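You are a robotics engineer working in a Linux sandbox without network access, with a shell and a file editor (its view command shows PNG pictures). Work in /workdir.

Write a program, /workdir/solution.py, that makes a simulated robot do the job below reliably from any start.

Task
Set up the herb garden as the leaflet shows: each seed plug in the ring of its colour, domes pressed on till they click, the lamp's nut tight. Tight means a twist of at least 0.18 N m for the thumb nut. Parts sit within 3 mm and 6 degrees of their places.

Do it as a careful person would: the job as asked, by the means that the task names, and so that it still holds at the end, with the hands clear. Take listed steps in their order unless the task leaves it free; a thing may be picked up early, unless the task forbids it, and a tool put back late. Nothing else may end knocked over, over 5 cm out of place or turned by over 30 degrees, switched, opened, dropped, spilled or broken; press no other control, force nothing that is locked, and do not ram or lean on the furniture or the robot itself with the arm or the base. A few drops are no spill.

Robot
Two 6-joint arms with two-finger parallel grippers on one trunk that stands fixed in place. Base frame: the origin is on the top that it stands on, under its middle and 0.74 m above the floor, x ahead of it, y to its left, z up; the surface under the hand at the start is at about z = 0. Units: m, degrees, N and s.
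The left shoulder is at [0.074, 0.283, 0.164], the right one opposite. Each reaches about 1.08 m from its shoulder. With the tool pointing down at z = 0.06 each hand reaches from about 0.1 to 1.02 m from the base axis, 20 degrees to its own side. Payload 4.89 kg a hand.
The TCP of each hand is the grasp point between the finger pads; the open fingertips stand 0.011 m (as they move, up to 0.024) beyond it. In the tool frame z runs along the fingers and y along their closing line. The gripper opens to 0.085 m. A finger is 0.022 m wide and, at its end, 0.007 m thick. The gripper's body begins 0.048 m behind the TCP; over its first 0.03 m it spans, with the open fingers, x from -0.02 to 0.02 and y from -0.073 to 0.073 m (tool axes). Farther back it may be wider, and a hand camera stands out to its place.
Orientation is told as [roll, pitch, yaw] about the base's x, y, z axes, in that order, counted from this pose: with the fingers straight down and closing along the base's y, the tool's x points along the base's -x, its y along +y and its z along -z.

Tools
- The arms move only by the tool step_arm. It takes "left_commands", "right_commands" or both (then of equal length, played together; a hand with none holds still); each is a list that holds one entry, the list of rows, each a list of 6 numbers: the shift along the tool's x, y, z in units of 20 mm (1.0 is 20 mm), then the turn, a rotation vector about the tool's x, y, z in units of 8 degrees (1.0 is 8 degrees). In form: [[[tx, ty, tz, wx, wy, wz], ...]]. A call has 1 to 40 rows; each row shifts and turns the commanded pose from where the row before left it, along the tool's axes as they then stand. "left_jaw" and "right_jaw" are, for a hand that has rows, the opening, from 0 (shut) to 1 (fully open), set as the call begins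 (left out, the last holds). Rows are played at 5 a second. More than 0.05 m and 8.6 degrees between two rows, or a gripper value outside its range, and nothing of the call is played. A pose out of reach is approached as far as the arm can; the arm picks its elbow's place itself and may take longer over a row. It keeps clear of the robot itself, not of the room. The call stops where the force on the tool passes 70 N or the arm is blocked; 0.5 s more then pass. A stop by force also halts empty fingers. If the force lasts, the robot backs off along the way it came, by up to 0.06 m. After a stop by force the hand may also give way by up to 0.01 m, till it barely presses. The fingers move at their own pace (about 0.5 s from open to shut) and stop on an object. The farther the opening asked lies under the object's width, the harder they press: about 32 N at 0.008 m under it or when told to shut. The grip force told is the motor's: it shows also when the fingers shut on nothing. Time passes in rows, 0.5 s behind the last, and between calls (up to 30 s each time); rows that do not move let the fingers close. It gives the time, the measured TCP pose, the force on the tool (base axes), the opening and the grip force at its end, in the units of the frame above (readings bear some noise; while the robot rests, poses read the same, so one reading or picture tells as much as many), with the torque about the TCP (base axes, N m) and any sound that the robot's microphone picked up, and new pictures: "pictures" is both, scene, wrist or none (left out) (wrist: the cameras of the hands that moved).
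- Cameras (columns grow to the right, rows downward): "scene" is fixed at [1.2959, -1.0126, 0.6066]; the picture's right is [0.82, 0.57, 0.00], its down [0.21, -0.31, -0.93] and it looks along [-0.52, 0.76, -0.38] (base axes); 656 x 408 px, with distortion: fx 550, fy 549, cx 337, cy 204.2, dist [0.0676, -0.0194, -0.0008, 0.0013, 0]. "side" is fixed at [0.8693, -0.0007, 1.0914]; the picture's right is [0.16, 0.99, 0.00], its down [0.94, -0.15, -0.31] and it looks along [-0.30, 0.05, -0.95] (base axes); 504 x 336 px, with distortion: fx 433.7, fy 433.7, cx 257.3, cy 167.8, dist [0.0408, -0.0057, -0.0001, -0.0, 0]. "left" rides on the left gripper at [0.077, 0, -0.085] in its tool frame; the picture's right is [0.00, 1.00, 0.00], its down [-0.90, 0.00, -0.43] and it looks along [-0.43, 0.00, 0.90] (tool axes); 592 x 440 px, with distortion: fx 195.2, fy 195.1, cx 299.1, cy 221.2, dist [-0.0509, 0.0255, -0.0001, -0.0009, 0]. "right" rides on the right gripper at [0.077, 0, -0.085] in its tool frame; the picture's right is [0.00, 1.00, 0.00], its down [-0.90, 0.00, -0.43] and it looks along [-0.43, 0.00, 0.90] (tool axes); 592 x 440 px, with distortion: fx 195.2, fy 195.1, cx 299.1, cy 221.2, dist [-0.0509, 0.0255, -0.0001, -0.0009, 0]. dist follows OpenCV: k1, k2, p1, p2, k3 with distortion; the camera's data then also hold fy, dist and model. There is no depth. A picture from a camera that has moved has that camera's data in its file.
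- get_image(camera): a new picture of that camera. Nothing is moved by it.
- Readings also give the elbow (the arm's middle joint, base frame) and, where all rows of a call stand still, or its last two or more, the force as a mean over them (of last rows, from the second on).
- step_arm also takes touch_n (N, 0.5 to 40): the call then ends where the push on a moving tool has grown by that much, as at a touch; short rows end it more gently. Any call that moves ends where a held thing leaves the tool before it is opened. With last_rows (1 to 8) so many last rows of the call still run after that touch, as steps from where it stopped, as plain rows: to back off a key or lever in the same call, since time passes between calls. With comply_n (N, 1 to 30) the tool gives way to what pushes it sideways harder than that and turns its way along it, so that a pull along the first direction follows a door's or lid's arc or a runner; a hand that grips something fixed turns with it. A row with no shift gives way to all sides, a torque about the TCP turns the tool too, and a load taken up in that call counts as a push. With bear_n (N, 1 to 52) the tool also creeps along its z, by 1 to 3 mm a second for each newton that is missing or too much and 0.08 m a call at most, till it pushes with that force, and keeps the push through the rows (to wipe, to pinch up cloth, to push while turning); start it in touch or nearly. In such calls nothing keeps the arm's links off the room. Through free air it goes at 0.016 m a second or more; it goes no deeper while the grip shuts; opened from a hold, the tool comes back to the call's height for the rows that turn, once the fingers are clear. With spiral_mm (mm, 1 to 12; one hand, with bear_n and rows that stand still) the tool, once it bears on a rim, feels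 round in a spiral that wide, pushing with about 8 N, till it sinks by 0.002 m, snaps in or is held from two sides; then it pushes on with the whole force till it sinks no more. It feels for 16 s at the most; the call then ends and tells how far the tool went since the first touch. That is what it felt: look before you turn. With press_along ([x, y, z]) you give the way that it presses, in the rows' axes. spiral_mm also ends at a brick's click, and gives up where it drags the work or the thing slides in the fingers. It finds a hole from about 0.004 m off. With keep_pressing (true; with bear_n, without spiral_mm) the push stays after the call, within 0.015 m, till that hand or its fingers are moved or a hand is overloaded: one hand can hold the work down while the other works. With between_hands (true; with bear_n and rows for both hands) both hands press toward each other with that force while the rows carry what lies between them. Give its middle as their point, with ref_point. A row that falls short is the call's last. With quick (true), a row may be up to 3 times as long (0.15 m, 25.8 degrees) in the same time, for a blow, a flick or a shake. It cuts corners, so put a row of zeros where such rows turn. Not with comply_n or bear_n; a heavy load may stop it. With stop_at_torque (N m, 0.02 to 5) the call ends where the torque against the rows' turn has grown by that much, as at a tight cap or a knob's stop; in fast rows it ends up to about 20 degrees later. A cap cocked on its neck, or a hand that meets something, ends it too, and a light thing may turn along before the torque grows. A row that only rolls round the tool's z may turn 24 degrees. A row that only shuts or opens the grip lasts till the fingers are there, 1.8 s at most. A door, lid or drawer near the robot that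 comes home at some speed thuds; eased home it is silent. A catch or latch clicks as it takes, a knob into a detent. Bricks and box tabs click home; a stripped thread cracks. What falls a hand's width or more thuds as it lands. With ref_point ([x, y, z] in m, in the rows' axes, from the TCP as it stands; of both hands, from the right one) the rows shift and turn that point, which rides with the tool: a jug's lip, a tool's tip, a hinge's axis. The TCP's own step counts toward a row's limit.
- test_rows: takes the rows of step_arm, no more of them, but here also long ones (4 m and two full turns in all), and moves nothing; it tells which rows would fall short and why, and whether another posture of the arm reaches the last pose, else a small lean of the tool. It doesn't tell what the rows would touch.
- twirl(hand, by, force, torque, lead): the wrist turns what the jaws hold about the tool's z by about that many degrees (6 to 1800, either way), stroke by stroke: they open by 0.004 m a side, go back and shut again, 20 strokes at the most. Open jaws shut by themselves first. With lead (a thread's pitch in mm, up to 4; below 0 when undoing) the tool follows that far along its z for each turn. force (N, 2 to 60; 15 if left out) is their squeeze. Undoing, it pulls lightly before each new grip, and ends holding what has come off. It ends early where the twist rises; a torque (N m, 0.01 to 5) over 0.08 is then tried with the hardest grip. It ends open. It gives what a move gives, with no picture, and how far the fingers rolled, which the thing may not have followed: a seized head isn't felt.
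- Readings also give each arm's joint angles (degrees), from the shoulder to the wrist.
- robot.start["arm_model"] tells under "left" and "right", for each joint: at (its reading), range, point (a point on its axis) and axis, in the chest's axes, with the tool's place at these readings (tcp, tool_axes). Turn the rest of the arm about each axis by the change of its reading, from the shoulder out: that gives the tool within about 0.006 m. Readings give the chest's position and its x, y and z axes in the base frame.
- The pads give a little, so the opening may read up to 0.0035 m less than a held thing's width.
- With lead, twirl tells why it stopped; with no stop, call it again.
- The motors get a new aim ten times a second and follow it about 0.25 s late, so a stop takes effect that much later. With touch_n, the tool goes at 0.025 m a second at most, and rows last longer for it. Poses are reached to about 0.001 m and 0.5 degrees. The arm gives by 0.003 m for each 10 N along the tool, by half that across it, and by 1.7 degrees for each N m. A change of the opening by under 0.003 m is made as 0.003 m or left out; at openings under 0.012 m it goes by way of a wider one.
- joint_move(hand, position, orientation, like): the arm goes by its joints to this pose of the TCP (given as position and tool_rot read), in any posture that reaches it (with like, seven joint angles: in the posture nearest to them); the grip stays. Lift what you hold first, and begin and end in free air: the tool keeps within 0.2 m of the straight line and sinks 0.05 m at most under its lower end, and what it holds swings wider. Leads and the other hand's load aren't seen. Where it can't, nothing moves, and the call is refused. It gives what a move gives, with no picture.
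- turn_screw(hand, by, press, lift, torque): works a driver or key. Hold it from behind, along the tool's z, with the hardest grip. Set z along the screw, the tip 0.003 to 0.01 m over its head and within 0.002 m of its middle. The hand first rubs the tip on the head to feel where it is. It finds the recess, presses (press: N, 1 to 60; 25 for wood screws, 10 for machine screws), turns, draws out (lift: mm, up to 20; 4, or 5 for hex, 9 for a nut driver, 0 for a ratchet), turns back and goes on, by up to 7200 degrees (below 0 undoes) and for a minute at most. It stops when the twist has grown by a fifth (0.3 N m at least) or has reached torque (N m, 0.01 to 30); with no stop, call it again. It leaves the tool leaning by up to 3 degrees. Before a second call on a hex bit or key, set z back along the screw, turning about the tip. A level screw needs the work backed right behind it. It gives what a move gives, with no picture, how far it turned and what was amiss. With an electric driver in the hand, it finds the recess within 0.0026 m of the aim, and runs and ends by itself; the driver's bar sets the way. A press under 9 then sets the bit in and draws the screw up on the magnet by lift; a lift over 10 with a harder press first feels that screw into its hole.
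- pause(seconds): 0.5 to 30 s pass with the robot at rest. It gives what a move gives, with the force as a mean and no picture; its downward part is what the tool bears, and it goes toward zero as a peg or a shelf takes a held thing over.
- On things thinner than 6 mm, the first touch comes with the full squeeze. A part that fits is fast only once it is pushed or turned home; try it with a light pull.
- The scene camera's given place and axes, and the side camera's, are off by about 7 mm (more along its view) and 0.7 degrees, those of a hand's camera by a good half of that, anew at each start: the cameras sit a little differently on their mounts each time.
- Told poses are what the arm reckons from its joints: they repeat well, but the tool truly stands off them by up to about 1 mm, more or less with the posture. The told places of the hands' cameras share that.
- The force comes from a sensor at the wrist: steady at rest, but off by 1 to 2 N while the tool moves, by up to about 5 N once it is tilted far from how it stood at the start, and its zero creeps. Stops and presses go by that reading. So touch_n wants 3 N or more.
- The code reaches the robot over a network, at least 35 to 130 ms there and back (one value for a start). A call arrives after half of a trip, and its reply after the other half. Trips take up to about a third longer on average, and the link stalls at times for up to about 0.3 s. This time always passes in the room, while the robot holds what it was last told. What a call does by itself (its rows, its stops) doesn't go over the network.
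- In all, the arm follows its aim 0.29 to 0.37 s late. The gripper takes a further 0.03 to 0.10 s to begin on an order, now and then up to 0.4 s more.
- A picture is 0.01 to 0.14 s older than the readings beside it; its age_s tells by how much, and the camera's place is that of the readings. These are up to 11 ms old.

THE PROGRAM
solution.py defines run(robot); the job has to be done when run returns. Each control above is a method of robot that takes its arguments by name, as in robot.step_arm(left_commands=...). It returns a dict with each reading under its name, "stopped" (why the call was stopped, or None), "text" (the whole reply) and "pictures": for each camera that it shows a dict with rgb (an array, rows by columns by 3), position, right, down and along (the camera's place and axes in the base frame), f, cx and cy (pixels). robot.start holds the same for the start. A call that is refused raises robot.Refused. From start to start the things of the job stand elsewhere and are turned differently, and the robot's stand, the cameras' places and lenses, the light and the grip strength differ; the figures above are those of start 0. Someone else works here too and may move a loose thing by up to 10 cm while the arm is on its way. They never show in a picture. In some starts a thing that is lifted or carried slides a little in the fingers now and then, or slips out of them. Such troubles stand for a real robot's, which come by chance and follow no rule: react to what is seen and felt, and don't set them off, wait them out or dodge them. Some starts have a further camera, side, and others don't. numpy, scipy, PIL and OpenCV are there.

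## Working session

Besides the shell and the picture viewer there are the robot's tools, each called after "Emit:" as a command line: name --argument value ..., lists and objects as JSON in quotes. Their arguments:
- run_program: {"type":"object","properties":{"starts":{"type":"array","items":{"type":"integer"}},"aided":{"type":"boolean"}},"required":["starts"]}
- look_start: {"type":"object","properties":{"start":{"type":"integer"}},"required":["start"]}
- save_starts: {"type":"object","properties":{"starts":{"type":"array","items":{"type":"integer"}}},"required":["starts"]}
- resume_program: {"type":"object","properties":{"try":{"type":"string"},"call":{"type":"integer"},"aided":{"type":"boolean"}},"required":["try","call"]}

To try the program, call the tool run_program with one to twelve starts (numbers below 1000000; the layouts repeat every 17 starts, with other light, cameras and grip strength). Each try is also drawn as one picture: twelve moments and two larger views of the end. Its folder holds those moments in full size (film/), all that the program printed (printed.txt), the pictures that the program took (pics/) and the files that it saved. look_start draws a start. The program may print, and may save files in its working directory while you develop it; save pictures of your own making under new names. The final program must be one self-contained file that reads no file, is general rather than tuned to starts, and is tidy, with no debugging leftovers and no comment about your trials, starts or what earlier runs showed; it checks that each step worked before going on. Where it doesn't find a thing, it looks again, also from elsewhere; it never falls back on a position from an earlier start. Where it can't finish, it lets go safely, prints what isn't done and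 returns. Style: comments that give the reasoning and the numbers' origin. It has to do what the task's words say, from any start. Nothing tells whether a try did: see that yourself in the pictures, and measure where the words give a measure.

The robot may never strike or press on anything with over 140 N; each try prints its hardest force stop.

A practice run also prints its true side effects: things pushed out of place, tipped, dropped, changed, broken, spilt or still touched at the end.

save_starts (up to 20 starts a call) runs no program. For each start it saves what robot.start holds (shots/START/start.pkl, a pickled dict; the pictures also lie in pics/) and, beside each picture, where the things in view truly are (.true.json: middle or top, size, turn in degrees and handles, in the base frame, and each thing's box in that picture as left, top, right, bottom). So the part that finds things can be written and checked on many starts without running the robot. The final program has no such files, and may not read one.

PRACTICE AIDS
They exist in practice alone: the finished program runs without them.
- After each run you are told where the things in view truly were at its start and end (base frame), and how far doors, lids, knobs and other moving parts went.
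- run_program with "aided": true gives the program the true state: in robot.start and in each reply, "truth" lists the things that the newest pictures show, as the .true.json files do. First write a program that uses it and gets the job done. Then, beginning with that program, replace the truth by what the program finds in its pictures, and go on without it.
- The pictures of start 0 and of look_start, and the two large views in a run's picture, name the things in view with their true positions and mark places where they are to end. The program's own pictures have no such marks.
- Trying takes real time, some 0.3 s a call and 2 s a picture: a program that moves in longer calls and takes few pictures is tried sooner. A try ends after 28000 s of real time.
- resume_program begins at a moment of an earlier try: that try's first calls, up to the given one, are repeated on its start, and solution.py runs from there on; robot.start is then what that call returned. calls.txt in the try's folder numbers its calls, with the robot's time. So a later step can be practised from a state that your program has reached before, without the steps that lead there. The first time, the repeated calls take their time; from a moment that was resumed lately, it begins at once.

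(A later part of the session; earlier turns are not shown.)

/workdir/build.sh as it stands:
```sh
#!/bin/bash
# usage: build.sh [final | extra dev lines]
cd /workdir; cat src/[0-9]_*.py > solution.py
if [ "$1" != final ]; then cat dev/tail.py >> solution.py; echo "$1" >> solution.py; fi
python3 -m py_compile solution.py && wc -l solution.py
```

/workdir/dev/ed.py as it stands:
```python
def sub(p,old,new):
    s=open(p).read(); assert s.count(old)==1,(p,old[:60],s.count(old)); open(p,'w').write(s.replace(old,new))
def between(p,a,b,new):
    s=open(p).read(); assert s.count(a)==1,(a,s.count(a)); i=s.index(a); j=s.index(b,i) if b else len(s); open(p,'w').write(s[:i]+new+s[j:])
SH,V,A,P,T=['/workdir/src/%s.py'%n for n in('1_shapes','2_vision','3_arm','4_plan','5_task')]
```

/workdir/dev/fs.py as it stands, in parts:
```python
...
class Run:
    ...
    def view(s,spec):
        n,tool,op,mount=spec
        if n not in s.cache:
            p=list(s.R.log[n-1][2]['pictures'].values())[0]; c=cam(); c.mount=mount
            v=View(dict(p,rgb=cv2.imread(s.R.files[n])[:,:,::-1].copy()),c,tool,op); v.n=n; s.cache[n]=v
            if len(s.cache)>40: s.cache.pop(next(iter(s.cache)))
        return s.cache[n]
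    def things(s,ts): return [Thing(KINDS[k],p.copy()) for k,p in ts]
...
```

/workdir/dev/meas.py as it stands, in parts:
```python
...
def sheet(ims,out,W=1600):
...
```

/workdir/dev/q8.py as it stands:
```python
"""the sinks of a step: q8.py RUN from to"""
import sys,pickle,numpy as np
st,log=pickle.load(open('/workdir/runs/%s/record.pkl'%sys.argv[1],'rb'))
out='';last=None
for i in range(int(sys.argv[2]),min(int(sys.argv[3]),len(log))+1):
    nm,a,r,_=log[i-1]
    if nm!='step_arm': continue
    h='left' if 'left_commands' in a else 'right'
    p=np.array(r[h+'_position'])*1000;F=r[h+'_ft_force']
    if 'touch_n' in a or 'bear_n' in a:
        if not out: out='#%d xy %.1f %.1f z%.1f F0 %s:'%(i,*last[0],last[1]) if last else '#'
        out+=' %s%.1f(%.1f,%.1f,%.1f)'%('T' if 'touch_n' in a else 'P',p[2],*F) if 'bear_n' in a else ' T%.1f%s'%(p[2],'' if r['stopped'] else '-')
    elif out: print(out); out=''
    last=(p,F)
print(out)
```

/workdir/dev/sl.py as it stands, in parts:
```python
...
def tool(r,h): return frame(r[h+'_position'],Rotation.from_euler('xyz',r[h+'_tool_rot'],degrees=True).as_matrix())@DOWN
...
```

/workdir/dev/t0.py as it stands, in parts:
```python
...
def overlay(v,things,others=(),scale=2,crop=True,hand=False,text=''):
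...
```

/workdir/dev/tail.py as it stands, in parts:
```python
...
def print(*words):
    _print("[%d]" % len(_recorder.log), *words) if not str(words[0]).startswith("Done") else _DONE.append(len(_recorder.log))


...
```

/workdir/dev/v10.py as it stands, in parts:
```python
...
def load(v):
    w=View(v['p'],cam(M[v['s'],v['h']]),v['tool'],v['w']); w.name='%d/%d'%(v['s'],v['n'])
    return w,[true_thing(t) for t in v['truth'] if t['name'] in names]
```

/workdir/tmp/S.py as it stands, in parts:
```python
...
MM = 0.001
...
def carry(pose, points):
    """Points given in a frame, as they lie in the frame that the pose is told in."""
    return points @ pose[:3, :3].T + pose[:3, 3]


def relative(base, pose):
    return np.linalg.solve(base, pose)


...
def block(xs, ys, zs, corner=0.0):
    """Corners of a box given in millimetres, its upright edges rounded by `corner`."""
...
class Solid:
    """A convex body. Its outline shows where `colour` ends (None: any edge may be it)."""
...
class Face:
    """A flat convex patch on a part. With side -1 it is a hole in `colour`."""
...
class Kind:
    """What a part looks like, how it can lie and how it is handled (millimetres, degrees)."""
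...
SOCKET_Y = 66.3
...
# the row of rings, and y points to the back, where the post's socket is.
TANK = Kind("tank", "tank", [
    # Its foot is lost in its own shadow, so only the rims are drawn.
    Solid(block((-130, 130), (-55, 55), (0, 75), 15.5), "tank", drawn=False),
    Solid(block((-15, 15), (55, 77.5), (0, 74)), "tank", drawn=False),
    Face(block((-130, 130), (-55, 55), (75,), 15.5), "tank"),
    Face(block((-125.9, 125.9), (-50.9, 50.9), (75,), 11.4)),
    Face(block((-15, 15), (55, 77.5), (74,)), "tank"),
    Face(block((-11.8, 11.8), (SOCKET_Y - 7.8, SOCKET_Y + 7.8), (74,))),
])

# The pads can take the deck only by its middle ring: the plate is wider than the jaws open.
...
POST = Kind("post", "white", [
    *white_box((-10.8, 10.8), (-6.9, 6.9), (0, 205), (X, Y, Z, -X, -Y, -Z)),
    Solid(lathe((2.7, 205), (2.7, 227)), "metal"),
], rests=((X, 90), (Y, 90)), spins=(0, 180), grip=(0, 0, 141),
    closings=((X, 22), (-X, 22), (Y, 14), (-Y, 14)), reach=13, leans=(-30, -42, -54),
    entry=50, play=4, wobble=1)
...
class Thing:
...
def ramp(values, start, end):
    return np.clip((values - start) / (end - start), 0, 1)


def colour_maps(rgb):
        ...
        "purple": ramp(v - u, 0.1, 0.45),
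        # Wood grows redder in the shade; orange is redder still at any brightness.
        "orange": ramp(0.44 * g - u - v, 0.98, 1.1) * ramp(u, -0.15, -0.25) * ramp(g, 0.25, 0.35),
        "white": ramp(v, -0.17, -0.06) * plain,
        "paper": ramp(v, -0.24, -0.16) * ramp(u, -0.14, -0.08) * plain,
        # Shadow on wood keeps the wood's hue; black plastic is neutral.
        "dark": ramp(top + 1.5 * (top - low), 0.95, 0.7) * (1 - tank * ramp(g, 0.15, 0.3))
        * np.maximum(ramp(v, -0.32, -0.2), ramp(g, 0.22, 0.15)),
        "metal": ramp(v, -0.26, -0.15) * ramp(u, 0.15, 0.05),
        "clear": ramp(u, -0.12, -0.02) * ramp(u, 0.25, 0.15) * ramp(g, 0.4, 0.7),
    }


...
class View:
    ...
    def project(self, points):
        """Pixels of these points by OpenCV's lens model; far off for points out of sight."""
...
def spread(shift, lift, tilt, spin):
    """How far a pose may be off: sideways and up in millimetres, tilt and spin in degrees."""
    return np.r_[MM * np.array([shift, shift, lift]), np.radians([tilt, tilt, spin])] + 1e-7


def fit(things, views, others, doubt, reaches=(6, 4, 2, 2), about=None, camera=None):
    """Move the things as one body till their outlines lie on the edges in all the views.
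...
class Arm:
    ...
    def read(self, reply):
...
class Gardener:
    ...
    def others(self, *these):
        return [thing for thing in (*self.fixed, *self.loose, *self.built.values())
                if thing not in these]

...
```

View /workdir/tmp/a.png

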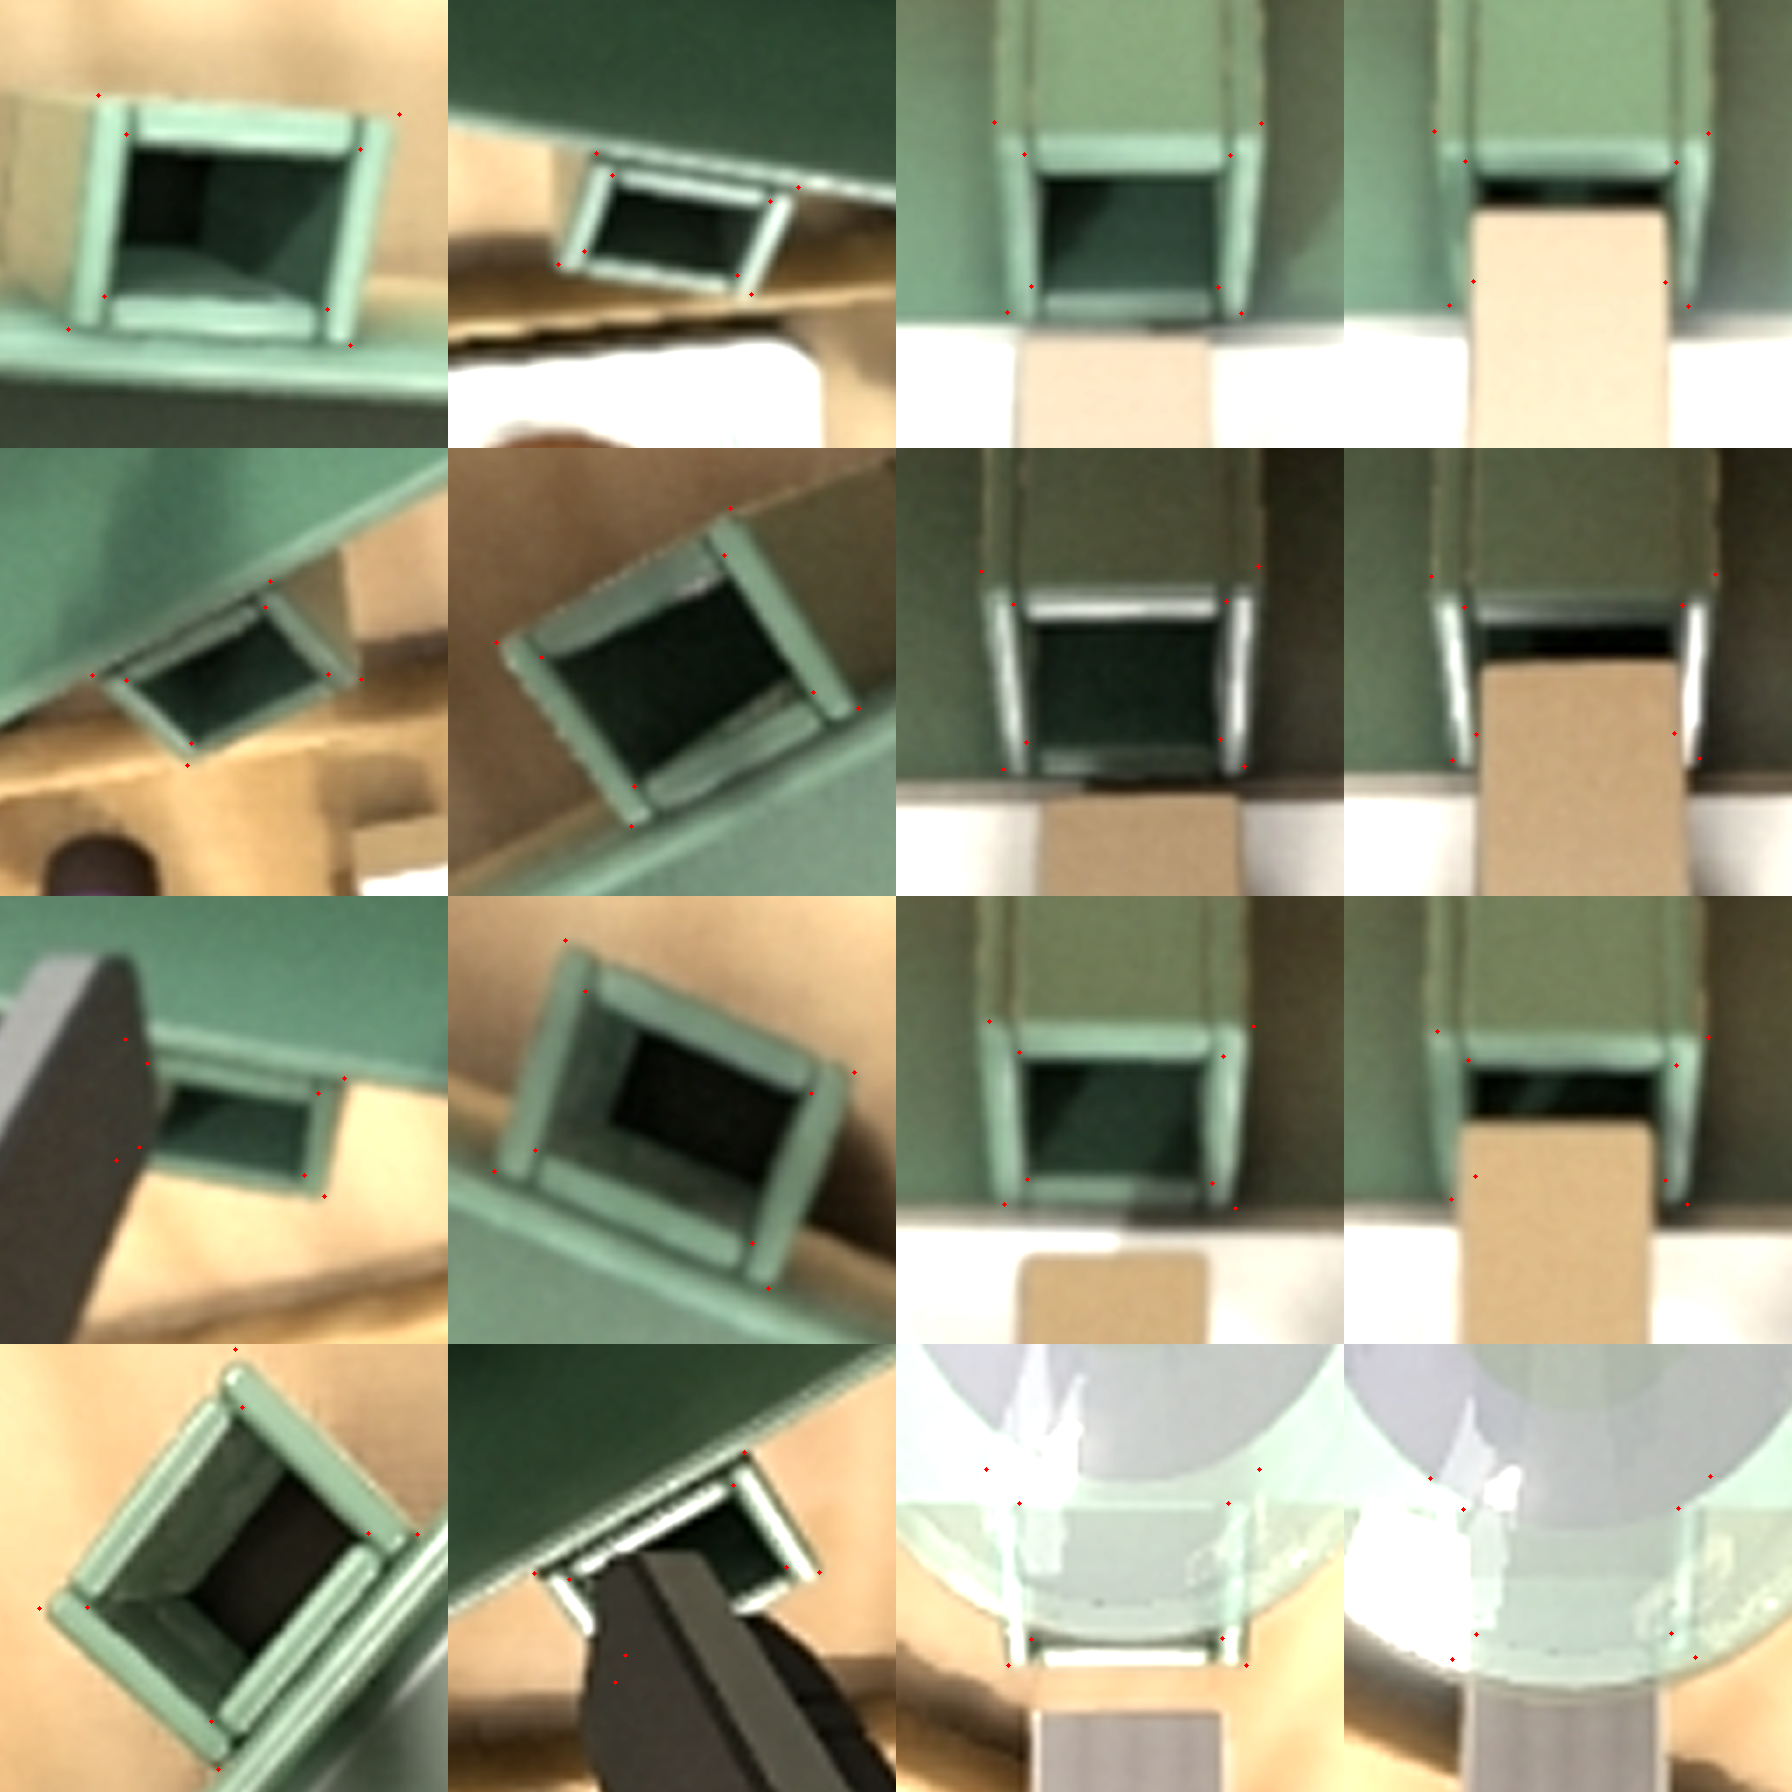

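```bash
cd /workdir/dev && cat rp.py | head -40; cat t0.py | head -40; python3 - <<'EOF'
from ed import *
sub(SH,'''TANK = Kind("tank", "tank", [
    # Its foot is lost in its own shadow, so only the rims are drawn.
    Solid(block((-130, 130), (-55, 55), (0, 75), 15.5), "tank", drawn=False),
    Solid(block((-15, 15), (55, 77.5), (0, 74)), "tank", drawn=False),
    Face(block((-130, 130), (-55, 55), (75,), 15.5), "tank"),
    Face(block((-125.9, 125.9), (-50.9, 50.9), (75,), 11.4)),
    Face(block((-15, 15), (55, 77.5), (74,)), "tank"),
    Face(block((-11.8, 11.8), (SOCKET_Y - 7.8, SOCKET_Y + 7.8), (74,))),
])
''','''SOCKET = Kind("socket", "shade", [
    Solid(block((-15, 15), (55, 77.5), (0, 74)), "tank", drawn=False),
    Face(block((-11.4, 11.4), (SOCKET_Y - 7.4, SOCKET_Y + 7.4), (73.7,)), "shade"),
])

# Its foot is lost in its own shadow, so only the rims are drawn.
TANK = Kind("tank", "tank", [
    Solid(block((-130, 130), (-55, 55), (0, 75), 15.5), "tank", drawn=False),
    Face(block((-130, 130), (-55, 55), (75,), 15.5), "tank"),
    Face(block((-125.9, 125.9), (-50.9, 50.9), (75,), 11.4)),
    Face(block((-15, 15), (55, 77.5), (74,)), "tank"),
    *SOCKET.pieces,
])
''')
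sub(V,'''        "metal": ramp(v, -0.26''','''        "shade": ramp(g, 0.55, 0.15),
        "metal": ramp(v, -0.26''')
EOF
cd /workdir && ./build.sh "TRIES = 4"
```

```text
"""Replay a recorded try offline.  python3 rp.py RUN [-v] ; module use: replay(RUN, hook)"""
from t0 import *
import os, traceback
names={'herb tank':TANK,'planting deck':DECK,'lamp post':POST,'grow lamp':LAMP,'net basket':BASKET,'basil seed plug':PLUGS['green'],'chive seed plug':PLUGS['purple'],'catnip seed plug':PLUGS['orange'],'clear dome':DOME,'thumb nut':NUT,'herb garden leaflet':LEAFLET}
class End(BaseException): pass
class Replay:
    class Refused(Exception): pass
    def __init__(s,run,upto=None):
        s.dir='/workdir/runs/'+run; s.start,s.log=pickle.load(open(s.dir+'/record.pkl','rb')); s.n=0; s.upto=upto or len(s.log); s.truth=s.start.get('truth',[]); s.verbose=False
        files=[f for f in sorted(glob.glob(s.dir+'/pics/*.png'),key=lambda f:int(os.path.basename(f).split('_')[0])) if not os.path.basename(f).startswith('000')]; s.files=dict(zip([i+1 for i,l in enumerate(s.log) if l[2].get('pictures')],files))
    def __getattr__(s,name):
        def call(**a):
            if s.n>=s.upto: raise End('end of record')
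            if name=='get_image':
                while s.log[s.n][0]!='get_image' and s.n<s.upto-1: s.n+=1; s.catch_up()
            elif s.log[s.n][0]=='get_image' and s.n: # an extra move that the record lacks
                k=s.n
                while s.log[k][0]=='get_image': k-=1
                return s.log[k][2]
            nm,args,r,_=s.log[s.n]; s.n+=1
            if 'refused' in r: raise s.Refused(r['refused'])
            r=dict(r); r['pictures']={c:dict(p,rgb=cv2.imread(s.files[s.n])[:,:,::-1].copy()) for c,p in r['pictures'].items()}
            if r.get('truth'): s.truth=r['truth']
            if s.verbose and nm!='get_image': print('   ',brief(s.n,nm,args,r))
            return r
        return call
    def catch_up(s):
        r=s.log[s.n-1][2]
        for a in s.arms:
            if a.side+'_position' in r: a.read(r)
def brief(n,nm,args,r):
    h='left' if 'left_commands' in args or args.get('hand')=='left' else 'right'
    return '#%d t=%.0f %s %s rows %d %s -> p %s rot %s F %s w %.1f g %.0f %s %s'%(n,r['t'],nm[:5],h[0],len(args.get(h+'_commands',[[]])[0]),{k:(round(v,3) if isinstance(v,float) else v) for k,v in args.items() if 'commands' not in k and k!='press_along'},np.round(np.array(r[h+'_position'])*1000,1).tolist(),r[h+'_tool_rot'],r[h+'_ft_force'],r[h+'_width']*1000,r[h+'_finger_force'],(r['stopped'] or '')[:75],[l for l in r['text'].split('\n') if l.startswith(('heard','fingers rolled')) or 'leant' in l] or '')
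def vs_truth(t,truth):
    c=[x for x in truth if names.get(x['name']) is t.kind]
    if not c: return ''
    lo,hi=t.points.min(0),t.points.max(0); x=min(c,key=lambda x:np.linalg.norm(np.array(x['centre'])-t.middle))
    return ' err %s true yaw %.0f tilt %s'%(np.round((t.middle-x['centre'])*1000,1).tolist(),x['yaw'],x.get('tilt',''))
FITS=[]
def replay(run,upto=None,verbose=True,quiet_search=True):
import sys, json, time, pickle, numpy as np, cv2, glob, types
src=''.join(open(f).read() for f in sorted(glob.glob('/workdir/src/[0-9]_*.py')))
S=types.ModuleType('S'); sys.modules['S']=S; open('/workdir/tmp/S.py','w').write(src); exec(compile(src,'/workdir/tmp/S.py','exec'),S.__dict__)
from S import *
from meas import sheet
def loadpic(path):
    j=json.load(open(path+'.json')); j['rgb']=cv2.imread(path+'.png')[:,:,::-1].copy()
    for k in('position','right','down','along'): j[k]=np.array(j[k])
    return j
_st=pickle.load(open('/workdir/shots/0/start.pkl','rb'))
def _told(p): return frame(p['position'],Rotation.from_matrix(np.c_[p['right'],p['down'],p['along']]).as_matrix())
_M={h:relative(frame(_st[h+'_position'],np.diag([-1.,1,-1])),_told(_st['pictures'][h])) for h in('left','right')}
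_a=np.radians(25.5)
NOM=frame((.077,0,-.085),np.c_[(0,1,0),(-np.cos(_a),0,-np.sin(_a)),(-np.sin(_a),0,np.cos(_a))])
def cam(m=(0,)*6):
    c=Camera.__new__(Camera); c.told=NOM; c.mount=NOM@twist(np.r_[np.array(m[:3])*1e-3,np.radians(m[3:])],np.zeros(3)); return c
CAM0={'left':cam([4.4,2.1,-3.5,.05,0,-.24]),'right':cam([3.3,2.1,-7.7,-.09,-.6,-.24])}
def view0(path,w=0.085,camera=None):
    p=loadpic('/workdir/runs/'+path); h='left' if 'left' in path else 'right'
    v=View(p,camera or CAM0[h],_told(p)@np.linalg.inv(_M[h]),w); v.name=path; return v
def overlay(v,things,others=(),scale=2,crop=True,hand=False,text=''):
    P,pull,off,found=observe(things,v,others,2); col=found==1; u=v.project(P) if len(P) else np.empty((0,2)); H,W=v.lab.shape[:2]
    x0,y0,x1,y1=0,0,W,H
    if crop and len(u): x0,y0=np.maximum(u.min(0)-14,0).astype(int); x1,y1=np.minimum(u.max(0)+14,[W,H]).astype(int)
    im=cv2.resize(v.picture['rgb'][y0:y1,x0:x1],None,fx=scale,fy=scale,interpolation=cv2.INTER_CUBIC)
    if hand:
        gx,gy=np.meshgrid(np.arange(x0,x1,4.),np.arange(y0,y1,4.)); pj=v.picture
        K=np.array([[pj['f'],0,pj['cx']],[0,pj['fy'],pj['cy']],[0,0,1]]); x=cv2.undistortPoints(np.c_[gx.ravel(),gy.ravel()].reshape(-1,1,2),K,np.array(pj['dist'],float)).reshape(-1,2)
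        d,_=v.first_hit(carry(v.pose,np.c_[x,np.ones(len(x))]),v.hand.solids(),1.5e-3)
        for a,b in zip(gx.ravel()[np.isfinite(d)],gy.ravel()[np.isfinite(d)]): im[int((b-y0)*scale),int((a-x0)*scale)]=(0,255,255)
    for a,o,f,c in zip(u,off,found,col):
        k=((0,0,255) if c else (0,200,255)) if f and abs(o)<1 else (255,0,0)
        cv2.circle(im,(int(round((a[0]-x0+.5)*scale-.5)),int(round((a[1]-y0+.5)*scale-.5))),1,k,-1)
    if text: cv2.putText(im,text,(2,11),0,.4,(255,255,0))
    return im
def desc(t): return '%s (%.1f %.1f %.1f) yaw %.1f tilt %.1f'%(t.kind.name,*(t.pose[:3,3]*1000),heading(t.pose),t.tilt)
def mdesc(c): m=relative(NOM,c.mount); return np.round(np.r_[m[:3,3]*1000,turn_of(m)],2)
np.set_printoptions(suppress=True,linewidth=200)
1686 solution.py
```

```bash
cd /workdir/dev && cat > q11.py <<'EOF'
"""post attempts: foot relative to the hole, measured anew, and the outcome"""
from fs import *
from sl import tool
import glob,os
for d in sorted(glob.glob('/workdir/runs/01[34]_start*')):
    run=os.path.basename(d)
    try: r=Run(run)
    except Exception as e: continue
    F=r.fits
    tr=[i for i,f in enumerate(F) if f['who']=='trial' and f['after'][0][0]=='post']
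    if not tr: continue
    fg=[i for i,f in enumerate(F) if f['who']=='follow_garden' and i>tr[0]]
    tank0=F[fg[0]]['before'][0][1]; out=run+':'
    for i,f in enumerate(F):
        if f['who']!='seat' or i<tr[0] or len(f['views'])<2 or f['after'][0][0]!='tank': continue
        views=[r.view(v) for v in f['views']]; others=r.things(f['others']); load=others[-1]
        s=Thing(SOCKET,f['before'][0][1].copy())
        sure=fit([s],views,others,spread(2,0,0,0),(6,3,2))
        grasp=relative(f['views'][-1][1],load.pose); n=f['n']
        while 'touch_n' not in r.R.log[n][1]: n+=1
        foot=tool(r.R.log[n-1][2],'left')@grasp; z0=r.R.log[n-1][2]['left_position'][2]
        z1=r.R.log[n][2]['left_position'][2]; m=n
        while 'touch_n' in r.R.log[m+1][1] or 'bear_n' in r.R.log[m+1][1]: m+=1
        z2=r.R.log[m][2]['left_position'][2]
        e=lambda P:(carry(np.linalg.inv(P),foot[:3,3])*1000-(0,SOCKET_Y,0))[:2]
        out+='\n    new %5.1f %5.1f (%.2f) old %5.1f %5.1f  -> sank %.0f, %.0f'%(*e(s.pose),sure,*e(f['after'][0][1]),(z0-z1)*1000,(z0-z2)*1000)
    print(out)
EOF
python3 q11.py
```

```text
013_start0:
    new  81.0 -59.4 (0.80) old  81.4 -60.3  -> sank 55, 55
013_start1:
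    new  77.8 -59.5 (0.00) old  77.6 -60.5  -> sank 54, 54
013_start13:
    new  80.6 -57.9 (0.88) old  81.0 -58.6  -> sank 56, 57
013_start4:
    new  78.3 -61.8 (0.16) old  78.1 -61.6  -> sank 40, 55
013_start5:
    new  80.7 -59.7 (0.75) old  81.3 -60.0  -> sank 46, 55
014_start11:
    new  -0.2   0.1 (0.14) old  -0.3   0.1  -> sank 22, 27
    new   0.2   0.6 (0.07) old   0.3   1.2  -> sank 8, 28
    new   0.6   1.7 (0.11) old   0.4   1.3  -> sank 8, 55
014_start14:
    new   0.6  -0.2 (0.83) old   0.7  -0.2  -> sank 6, 54
014_start15:
    new  -0.1   0.4 (0.00) old   0.7  -0.1  -> sank 39, 43
    new  -1.5   1.4 (0.00) old  -0.7   1.6  -> sank 9, 56
014_start16:
    new   0.1   1.0 (0.79) old   0.3   0.5  -> sank 55, 55
014_start19:
    new   0.2   1.9 (0.77) old   0.1   1.5  -> sank 22, 55
014_start20:
    new   0.5  13.4 (0.79) old   0.6  11.2  -> sank 6, 6
    new   0.5   1.6 (0.25) old   0.8  -0.5  -> sank 42, 42
    new   0.1   4.8 (0.35) old   0.4   2.8  -> sank 8, 27
    new   0.7   3.5 (0.25) old   0.6   1.1  -> sank 35, 55
014_start29:
    new   0.2  -0.5 (0.84) old   0.2  -1.1  -> sank 56, 56
014_start6:
    new   0.3   0.9 (0.02) old   0.7   0.2  -> sank 54, 54
014_start7:
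    new  -1.1   1.5 (0.81) old  -0.5   0.2  -> sank 27, 28
    new  -0.9   3.1 (0.67) old  -0.6   1.6  -> sank 34, 44
    new  -0.0   4.0 (0.68) old   0.3   2.5  -> sank 7, 7
    new  -0.6   1.8 (0.65) old   0.2   0.4  -> sank 36, 36
    new   1.1   2.1 (0.71) old   1.4   0.7  -> sank 7, 7
    new  -1.2   2.0 (0.65) old  -0.8   0.5  -> sank 18, 19
    new   0.9   4.7 (0.67) old   1.1   3.2  -> sank 7, 6
    new  -0.6   0.0 (0.65) old  -0.2  -1.4  -> sank 7, 55
014_start8:
    new  -0.7  -0.5 (0.09) old  -1.1  -0.6  -> sank 54, 54
014_start9:
    new  -0.1   4.5 (0.71) old  -0.0  -0.3  -> sank 6, 6
    new   0.5   2.5 (0.18) old   0.0  -0.4  -> sank 5, 5
    new   1.0   4.9 (0.19) old   0.2   1.7  -> sank 5, 5
    new   0.6   2.2 (0.18) old  -0.2  -0.9  -> sank 6, 22
    new   1.2   6.7 (0.10) old   1.0   2.2  -> sank 5, 5
    new  -1.3   2.5 (0.15) old  -1.7  -0.7  -> sank 6, 6
    new   0.5   6.5 (0.26) old   0.2   3.2  -> sank 5, 5
    new  -0.8   1.2 (0.17) old  -1.2  -1.7  -> sank 7, 7
    new   0.1   3.4 (0.18) old  -0.6   0.7  -> sank 5, 5
    new   0.4   2.9 (0.23) old   0.2  -1.2  -> sank 6, 6
    new  -0.5   5.2 (0.27) old  -1.2   1.9  -> sank 6, 6
    new   1.0   3.1 (0.35) old   0.9  -1.0  -> sank 7, 24
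    new   2.7   8.1 (0.00) old   2.0   3.6  -> sank 5, 5
    new  -0.7   3.4 (0.48) old  -0.3  -0.9  -> sank 7, 8
    new   0.7   6.5 (0.17) old  -0.3   3.6  -> sank 5, 5
    new   0.6   1.6 (0.12) old   0.0  -1.4  -> sank 8, 26
    new  -0.0  11.3 (0.76) old  -0.2   6.8  -> sank 6, 19
    new   0.4   5.7 (0.21) old   0.0   1.2  -> sank 7, 20
    new  -0.2   3.2 (0.00) old  -0.5   0.1  -> sank 18, 19
    new   1.4  -0.2 (0.00) old   0.9  -3.2  -> sank 5, 5
    new   2.1   0.0 (0.00) old   1.5  -2.8  -> sank 1, 1
    new  -0.5   0.2 (0.00) old  -1.1  -2.6  -> sank 1, 2
    new  -0.6  18.6 (0.04) old  -1.2  14.1  -> sank 5, 5
    new   0.1  -1.3 (0.32) old  -0.5  -4.4  -> sank 55, 55
```

```bash
cd /workdir/dev && python3 - <<'EOF'
s=open('q11.py').read()
s=s.replace("load=others[-1]","load=[t for t in others if t.kind is POST][0]").replace("'/workdir/runs/01[34]_start*'","'/workdir/runs/014_start*'")
s=s.replace("        grasp=rel","        if '\\n' not in out:\n            for v in views:\n                c=v.project(carry(s.pose,MM*np.array([0,SOCKET_Y,74]))); x0,y0=int(c[0])-30,int(c[1])-25\n                a=overlay(v,[s],others,scale=5,crop=False)[y0*5:y0*5+250,x0*5:x0*5+300].copy(); cv2.putText(a,run[4:]+' %.2f'%sure,(2,12),0,.5,(255,255,0)); IM.append(a)\n        grasp=rel")
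s=s.replace("import glob,os","import glob,os\nIM=[]")+"sheet(IM,'../tmp/a.png',1830)\n"
open('q11.py','w').write(s)
EOF
python3 q11.py
```

```text
014_start11:
    new  -0.3   0.1 (0.14) old  -0.4   0.1  -> sank 22, 27
    new   0.0   0.7 (0.07) old   0.1   1.3  -> sank 8, 28
    new   0.3   1.1 (0.11) old   0.1   0.7  -> sank 8, 55
014_start14:
    new   0.4   0.1 (0.83) old   0.6   0.0  -> sank 6, 54
014_start15:
    new  -0.2   0.3 (0.00) old   0.6  -0.2  -> sank 39, 43
    new  -1.5   1.1 (0.00) old  -0.7   1.3  -> sank 9, 56
014_start16:
    new   0.2   0.8 (0.79) old   0.5   0.3  -> sank 55, 55
014_start19:
    new   0.2  -0.3 (0.77) old   0.2  -0.6  -> sank 22, 55
014_start20:
    new   0.2   3.2 (0.79) old   0.3   1.1  -> sank 6, 6
    new   0.5   1.7 (0.25) old   0.7  -0.3  -> sank 42, 42
    new   0.0   3.0 (0.35) old   0.3   1.0  -> sank 8, 27
    new   1.1   1.3 (0.25) old   1.1  -1.1  -> sank 35, 55
014_start29:
    new   0.2  -0.3 (0.84) old   0.2  -0.9  -> sank 56, 56
014_start6:
    new   0.2   0.9 (0.02) old   0.7   0.2  -> sank 54, 54
014_start7:
    new  -1.1   1.6 (0.81) old  -0.4   0.3  -> sank 27, 28
    new  -0.7   1.6 (0.67) old  -0.4   0.1  -> sank 34, 44
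    new   0.2   3.2 (0.68) old   0.5   1.7  -> sank 7, 7
    new  -0.7   1.2 (0.65) old   0.1  -0.2  -> sank 36, 36
    new   1.1   2.0 (0.71) old   1.4   0.6  -> sank 7, 7
    new  -1.2   1.9 (0.65) old  -0.9   0.4  -> sank 18, 19
    new   1.0   3.9 (0.67) old   1.3   2.4  -> sank 7, 6
    new  -0.7  -0.2 (0.65) old  -0.3  -1.7  -> sank 7, 55
014_start8:
    new  -0.7  -0.5 (0.09) old  -1.1  -0.6  -> sank 54, 54
014_start9:
    new  -0.1   4.6 (0.71) old   0.0  -0.2  -> sank 6, 6
    new   0.6   2.3 (0.18) old   0.1  -0.6  -> sank 5, 5
    new   1.0   4.9 (0.19) old   0.2   1.7  -> sank 5, 5
    new   0.6   2.2 (0.18) old  -0.2  -0.9  -> sank 6, 22
    new   1.0   4.7 (0.10) old   0.8   0.2  -> sank 5, 5
    new  -1.2   2.3 (0.15) old  -1.7  -0.9  -> sank 6, 6
    new   0.6   6.2 (0.26) old   0.2   2.9  -> sank 5, 5
    new  -0.8   1.1 (0.17) old  -1.2  -1.8  -> sank 7, 7
    new   0.0   3.4 (0.18) old  -0.7   0.8  -> sank 5, 5
    new   0.6   3.3 (0.23) old   0.4  -0.8  -> sank 6, 6
    new  -0.5   5.1 (0.27) old  -1.1   1.9  -> sank 6, 6
    new   1.2   3.4 (0.35) old   1.1  -0.7  -> sank 7, 24
    new   2.4   5.4 (0.00) old   1.7   0.9  -> sank 5, 5
    new  -0.5   3.3 (0.48) old  -0.1  -1.0  -> sank 7, 8
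    new   0.8   5.4 (0.17) old  -0.2   2.5  -> sank 5, 5
    new   0.6   1.3 (0.12) old   0.0  -1.6  -> sank 8, 26
    new   0.2   4.6 (0.76) old  -0.0   0.1  -> sank 6, 19
    new   0.4   3.8 (0.21) old   0.0  -0.7  -> sank 7, 20
    new  -0.4   4.3 (0.00) old  -0.7   1.3  -> sank 18, 19
    new   1.5   2.2 (0.00) old   1.0  -0.8  -> sank 5, 5
    new   2.0   2.8 (0.00) old   1.4  -0.0  -> sank 1, 1
    new  -0.6   2.8 (0.00) old  -1.2  -0.1  -> sank 1, 2
    new  -0.4   6.9 (0.04) old  -1.0   2.4  -> sank 5, 5
    new   0.4  -1.3 (0.32) old  -0.2  -4.3  -> sank 55, 55
```

View /workdir/tmp/a.png

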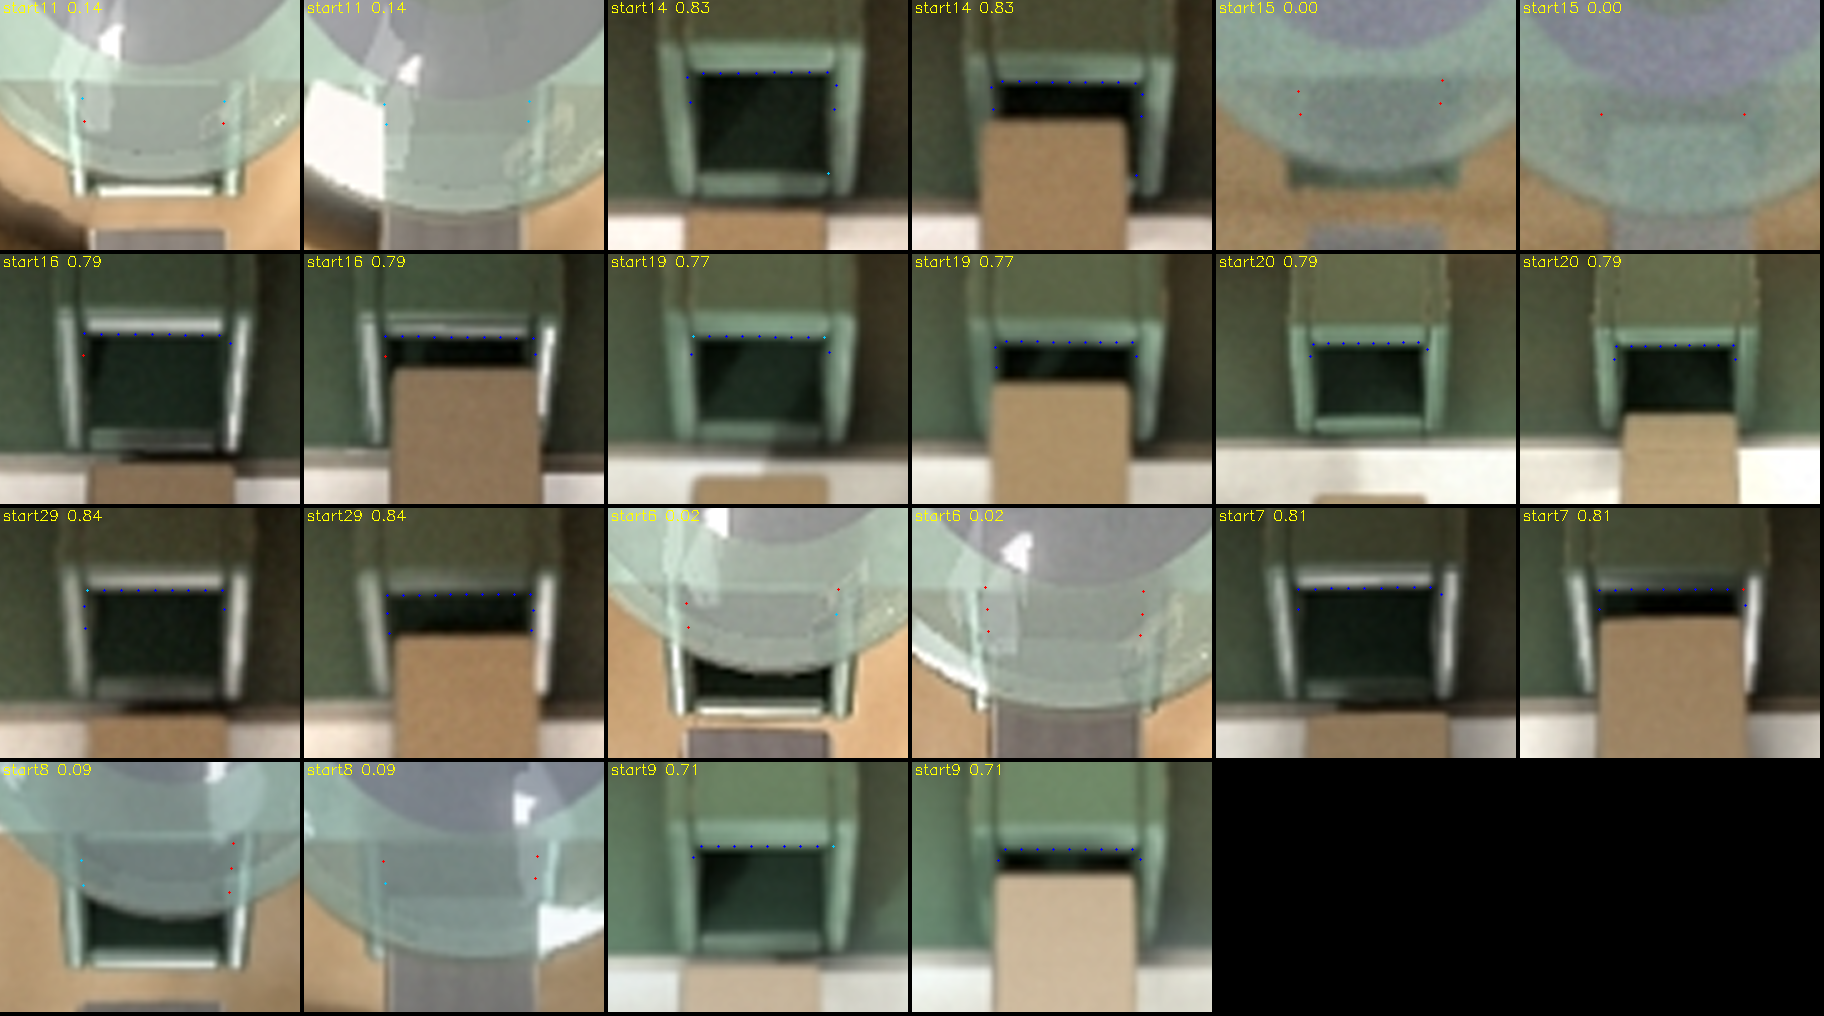

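```bash
cd /workdir/dev && python3 fs.py 014_start9 101 135 | cut -c1-200; python3 q8.py 014_start9 108 190
```

```text
#101 t272 r r12 jaw=0.729 p[626.1,-210.5,142.1] [0.2,0.1,14.9] F[0.2,0.8,-0.4] w62.0 g0  
     fit[145] measure v[102] 1.00 basket (551.4 -230.3 5.2) yaw -0.1 tilt 0.3 moved [-1.2, 0.1, 0.4] err [0.4, -0.1, 0.2] true yaw 87 tilt 0
#103 t275 r r8  p[551.4,-229.8,91.5] [-0.4,0.3,14.9] F[-0.1,0.3,-0.1] w62.0 g0  
     fit[149] measure v[102, 104] 0.91 basket (550.8 -230.8 5.7) yaw -0.2 tilt 1.0 moved [-0.2, -0.4, 0.5] err [0.2, -0.5, 0.7] true yaw 87 tilt 0
     fit[150] measure v[102, 104] 0.86 basket (551.6 -230.2 5.0) yaw -0.2 tilt 0.0 moved [0.8, 0.6, 0.0] err [0.6, -0.2, 0.0] true yaw 87 tilt 0
#105 t276 r r3  p[551.1,-230.0,90.8] [-0.2,-0.2,14.4] F[0.0,0.7,0.0] w62.0 g0  
#106 t278 r r3  p[551.1,-230.0,90.7] [0.1,0.0,14.7] F[0.1,1.0,0.0] w62.4 g0  
#107 t279 r r3  p[551.2,-229.8,91.7] [0.1,0.0,14.7] F[0.0,0.7,0.1] w62.4 g0  
#108 t282 r r11 touch_n=4 p[550.9,-230.2,65.8] [0.1,0.0,14.7] F[0.1,0.6,-0.4] w62.0 g0  
#109 t284 r r4 jaw=0.0 p[550.9,-230.2,66.0] [0.1,-0.1,14.7] F[-0.2,0.7,-0.1] w50.5 g36  
#110 t289 r r21  p[495.4,44.7,175.9] [0.3,0.1,37.5] F[0.2,0.8,-0.1] w50.2 g35  
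     fit[151] trial v[111] 0.46 basket (496.8 45.8 116.5) yaw 22.5 tilt 0.6 moved [0.9, 0.4, 1.6] err [1.6, 0.6, -4.6] true yaw 112 tilt 0
     fit[152] trial v[111] 0.64 basket (504.5 51.7 117.5) yaw 22.1 tilt 12.0 moved [0.7, 0.2, 1.6] err [4.7, 2.8, -4.1] true yaw 112 tilt 0
     fit[204] follow_garden v[111] 0.87 tank (510.6 -26.4 -0.0) yaw 157.4 tilt 0.0 moved [-0.2, 0.2, -0.0] err [0.2, 0.1, -0.5] true yaw 158 tilt 0
     fit[205] seat v[111] 0.87 deck (510.6 -26.4 68.6) yaw 157.5 tilt 0.2 moved [0.1, 0.0, -0.0] err [-0.5, -0.5, 0.1] true yaw 158 tilt 0
#112 t293 r r7  p[435.3,-0.4,156.0] [0.2,12.0,37.5] F[-0.1,0.6,-0.3] w50.2 g35  
     fit[206] trial v[113] 0.44 basket (435.4 -0.4 97.6) yaw 22.4 tilt 0.3 moved [0.6, 0.5, 1.1] err [4.4, 2.5, -4.4] true yaw 113 tilt 12
     fit[209] trial v[113] 0.75 basket (440.7 3.6 97.8) yaw 22.3 tilt 8.2 moved [0.5, 0.3, 0.8] err [6.4, 4.0, -4.5] true yaw 113 tilt 12
     fit[259] follow_garden v[113] 0.84 tank (510.8 -26.9 -0.0) yaw 157.3 tilt 0.0 moved [0.2, -0.5, 0.0] err [0.4, -0.4, -0.5] true yaw 158 tilt 0
     fit[260] seat v[111, 113] 0.97 deck (510.7 -26.6 68.6) yaw 157.5 tilt 0.4 moved [0.0, 0.4, 0.0] err [-0.3, -0.7, 0.1] true yaw 158 tilt 0
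#114 t296 r r4  p[435.7,-0.2,154.7] [0.1,20.3,37.5] F[-0.8,1.0,-0.6] w50.2 g35  
#115 t298 r r23 touch_n=4 p[435.6,0.3,139.3] [0.0,20.3,37.5] F[0.5,0.5,0.8] w50.2 g35 stopped in row 9 (right hand): the force on the tool changed 
#116 t299 r r3 bear_n=6 p[435.9,0.3,139.2] [0.1,20.5,37.6] F[0.3,-0.2,5.9] w50.2 g35  
#117 t300 r r2  p[435.6,-0.3,152.4] [0.1,20.0,37.6] F[-0.4,0.8,-0.7] w50.2 g34  
#118 t303 r r7  p[436.0,-1.2,153.3] [0.1,20.0,37.1] F[-0.7,0.5,-0.2] w50.2 g35  
     fit[261] trial v[119] 0.74 basket (435.1 -2.2 94.8) yaw 22.0 tilt 0.3 moved [0.1, -0.0, 0.0] err [6.0, 3.7, -5.2] true yaw 113 tilt 20
     fit[353] follow_garden v[119] 0.71 tank (511.2 -26.8 -0.0) yaw 157.4 tilt 0.0 moved [0.4, 0.1, 0.0] err [0.9, -0.3, -0.5] true yaw 158 tilt 0
     fit[354] seat v[111, 119] 0.76 deck (510.9 -26.7 68.6) yaw 157.5 tilt 0.4 moved [-0.2, 0.2, -0.0] err [-0.1, -0.7, 0.1] true yaw 158 tilt 0
#120 t306 r r3  p[435.4,-0.2,154.3] [0.1,20.0,37.1] F[-0.4,0.6,0.2] w50.2 g35  
#121 t308 r r23 touch_n=4 p[435.9,-0.3,139.4] [0.1,20.0,37.0] F[-0.3,0.4,0.4] w50.2 g34 stopped in row 9 (right hand): the force on the tool changed 
#122 t310 r r3 bear_n=6 p[436.1,-0.2,139.3] [0.2,20.2,37.1] F[-0.6,-0.1,5.9] w50.2 g34  
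#123 t311 r r2  p[435.6,-0.4,152.4] [0.2,20.2,37.1] F[-0.8,0.5,-0.7] w50.2 g34  
#124 t313 r r7  p[436.0,-0.1,153.3] [0.2,20.2,37.6] F[-0.5,0.8,0.6] w50.2 g35  
     fit[355] trial v[125] 0.71 basket (435.0 -1.2 94.8) yaw 22.5 tilt 0.2 moved [0.0, -0.0, 0.0] err [6.0, 3.7, -5.2] true yaw 113 tilt 20
     fit[363] trial v[125] 0.72 basket (433.7 -2.1 94.9) yaw 22.5 tilt 1.8 moved [0.1, 0.1, 0.1] err [5.5, 3.4, -5.1] true yaw 113 tilt 20
     fit[447] follow_garden v[125] 0.70 tank (511.2 -26.8 -0.0) yaw 157.4 tilt 0.0 moved [-0.0, 0.0, 0.0] err [0.8, -0.3, -0.5] true yaw 158 tilt 0
     fit[448] seat v[111, 125] 0.74 deck (510.9 -26.7 68.6) yaw 157.5 tilt 0.3 moved [-0.2, 0.2, -0.0] err [-0.1, -0.7, 0.1] true yaw 158 tilt 0
#126 t317 r r3  p[435.6,-1.6,153.3] [0.2,20.2,37.6] F[-0.5,0.6,0.1] w50.2 g35  
#127 t318 r r3  p[435.6,-1.8,154.5] [0.2,20.2,37.6] F[-0.1,0.3,0.0] w50.2 g34  
#128 t320 r r23 touch_n=4 p[435.7,-1.3,139.9] [0.3,20.1,37.6] F[-0.6,0.6,0.4] w50.2 g34 stopped in row 8 (right hand): the force on the tool changed 
#129 t322 r r3 bear_n=6 p[435.8,-1.0,139.7] [0.1,20.6,37.6] F[0.5,1.7,5.8] w50.2 g34  
#130 t323 r r2  p[435.5,-1.1,152.1] [0.2,20.6,37.6] F[-0.5,0.3,-0.7] w50.2 g35  
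#131 t325 r r7  p[435.8,0.0,152.9] [-0.3,20.5,37.4] F[-0.4,0.6,0.3] w50.2 g34  
     fit[449] trial v[132] 0.72 basket (434.9 -1.6 94.4) yaw 22.5 tilt 0.4 moved [0.0, -0.0, -0.0] err [5.8, 3.6, -5.6] true yaw 113 tilt 21
     fit[457] trial v[132] 0.73 basket (433.6 -2.6 94.5) yaw 22.5 tilt 2.1 moved [0.1, 0.1, 0.1] err [5.3, 3.2, -5.5] true yaw 113 tilt 21
     fit[541] follow_garden v[132] 0.71 tank (511.0 -27.0 0.0) yaw 157.4 tilt 0.0 moved [-0.2, -0.2, 0.0] err [0.6, -0.5, -0.5] true yaw 158 tilt 0
     fit[542] seat v[111, 132] 0.77 deck (510.8 -26.7 68.6) yaw 157.5 tilt 0.3 moved [-0.0, 0.4, -0.0] err [0.8, -0.8, 0.1] true yaw 158 tilt 0
#133 t329 r r3  p[435.8,0.9,153.8] [-0.3,20.5,37.4] F[-1.0,0.5,0.2] w50.2 g34  
#134 t331 r r23 touch_n=4 p[436.1,1.0,138.9] [-0.4,20.5,37.4] F[-0.2,0.4,0.5] w50.2 g34 stopped in row 9 (right hand): the force on the tool changed 
#135 t332 r r3 bear_n=6 p[436.4,1.1,138.8] [-0.3,20.7,37.5] F[-0.4,-0.4,5.6] w50.2 g34  
# T65.8-
#115 xy 435.7 -0.2 z154.7 F0 [-0.8, 1.0, -0.6]: T139.3 P139.2(0.3,-0.2,5.9)
#121 xy 435.4 -0.2 z154.3 F0 [-0.4, 0.6, 0.2]: T139.4 P139.3(-0.6,-0.1,5.9)
#128 xy 435.6 -1.8 z154.5 F0 [-0.1, 0.3, 0.0]: T139.9 P139.7(0.5,1.7,5.8)
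#134 xy 435.8 0.9 z153.8 F0 [-1.0, 0.5, 0.2]: T138.9 P138.8(-0.4,-0.4,5.6)
#142 xy 434.7 0.2 z154.5 F0 [-0.5, 0.1, 0.3]: T139.7 P139.6(-0.7,-0.1,5.7)
#148 xy 436.7 -0.5 z154.0 F0 [-0.7, 0.4, 0.0]: T138.5 P138.3(-0.6,0.3,5.8)
#154 xy 434.4 -2.6 z153.8 F0 [-0.5, -0.4, 0.2]: T140.4 P140.3(-1.1,0.6,7.7)
#161 xy 436.8 2.2 z153.5 F0 [-0.3, 0.1, 0.3]: T138.6 P137.9(0.8,-0.8,4.8)
#166 xy 553.2 -229.5 z78.2 F0 [-0.7, 0.4, 0.6]: T60.8
#179 xy 528.7 -236.3 z91.4 F0 [-0.9, 0.4, -0.1]: T66.6-
#186 xy 434.1 -1.0 z157.5 F0 [-0.4, 0.8, -0.1]: T110.1 P110.0(-2.3,-0.8,7.6)
```

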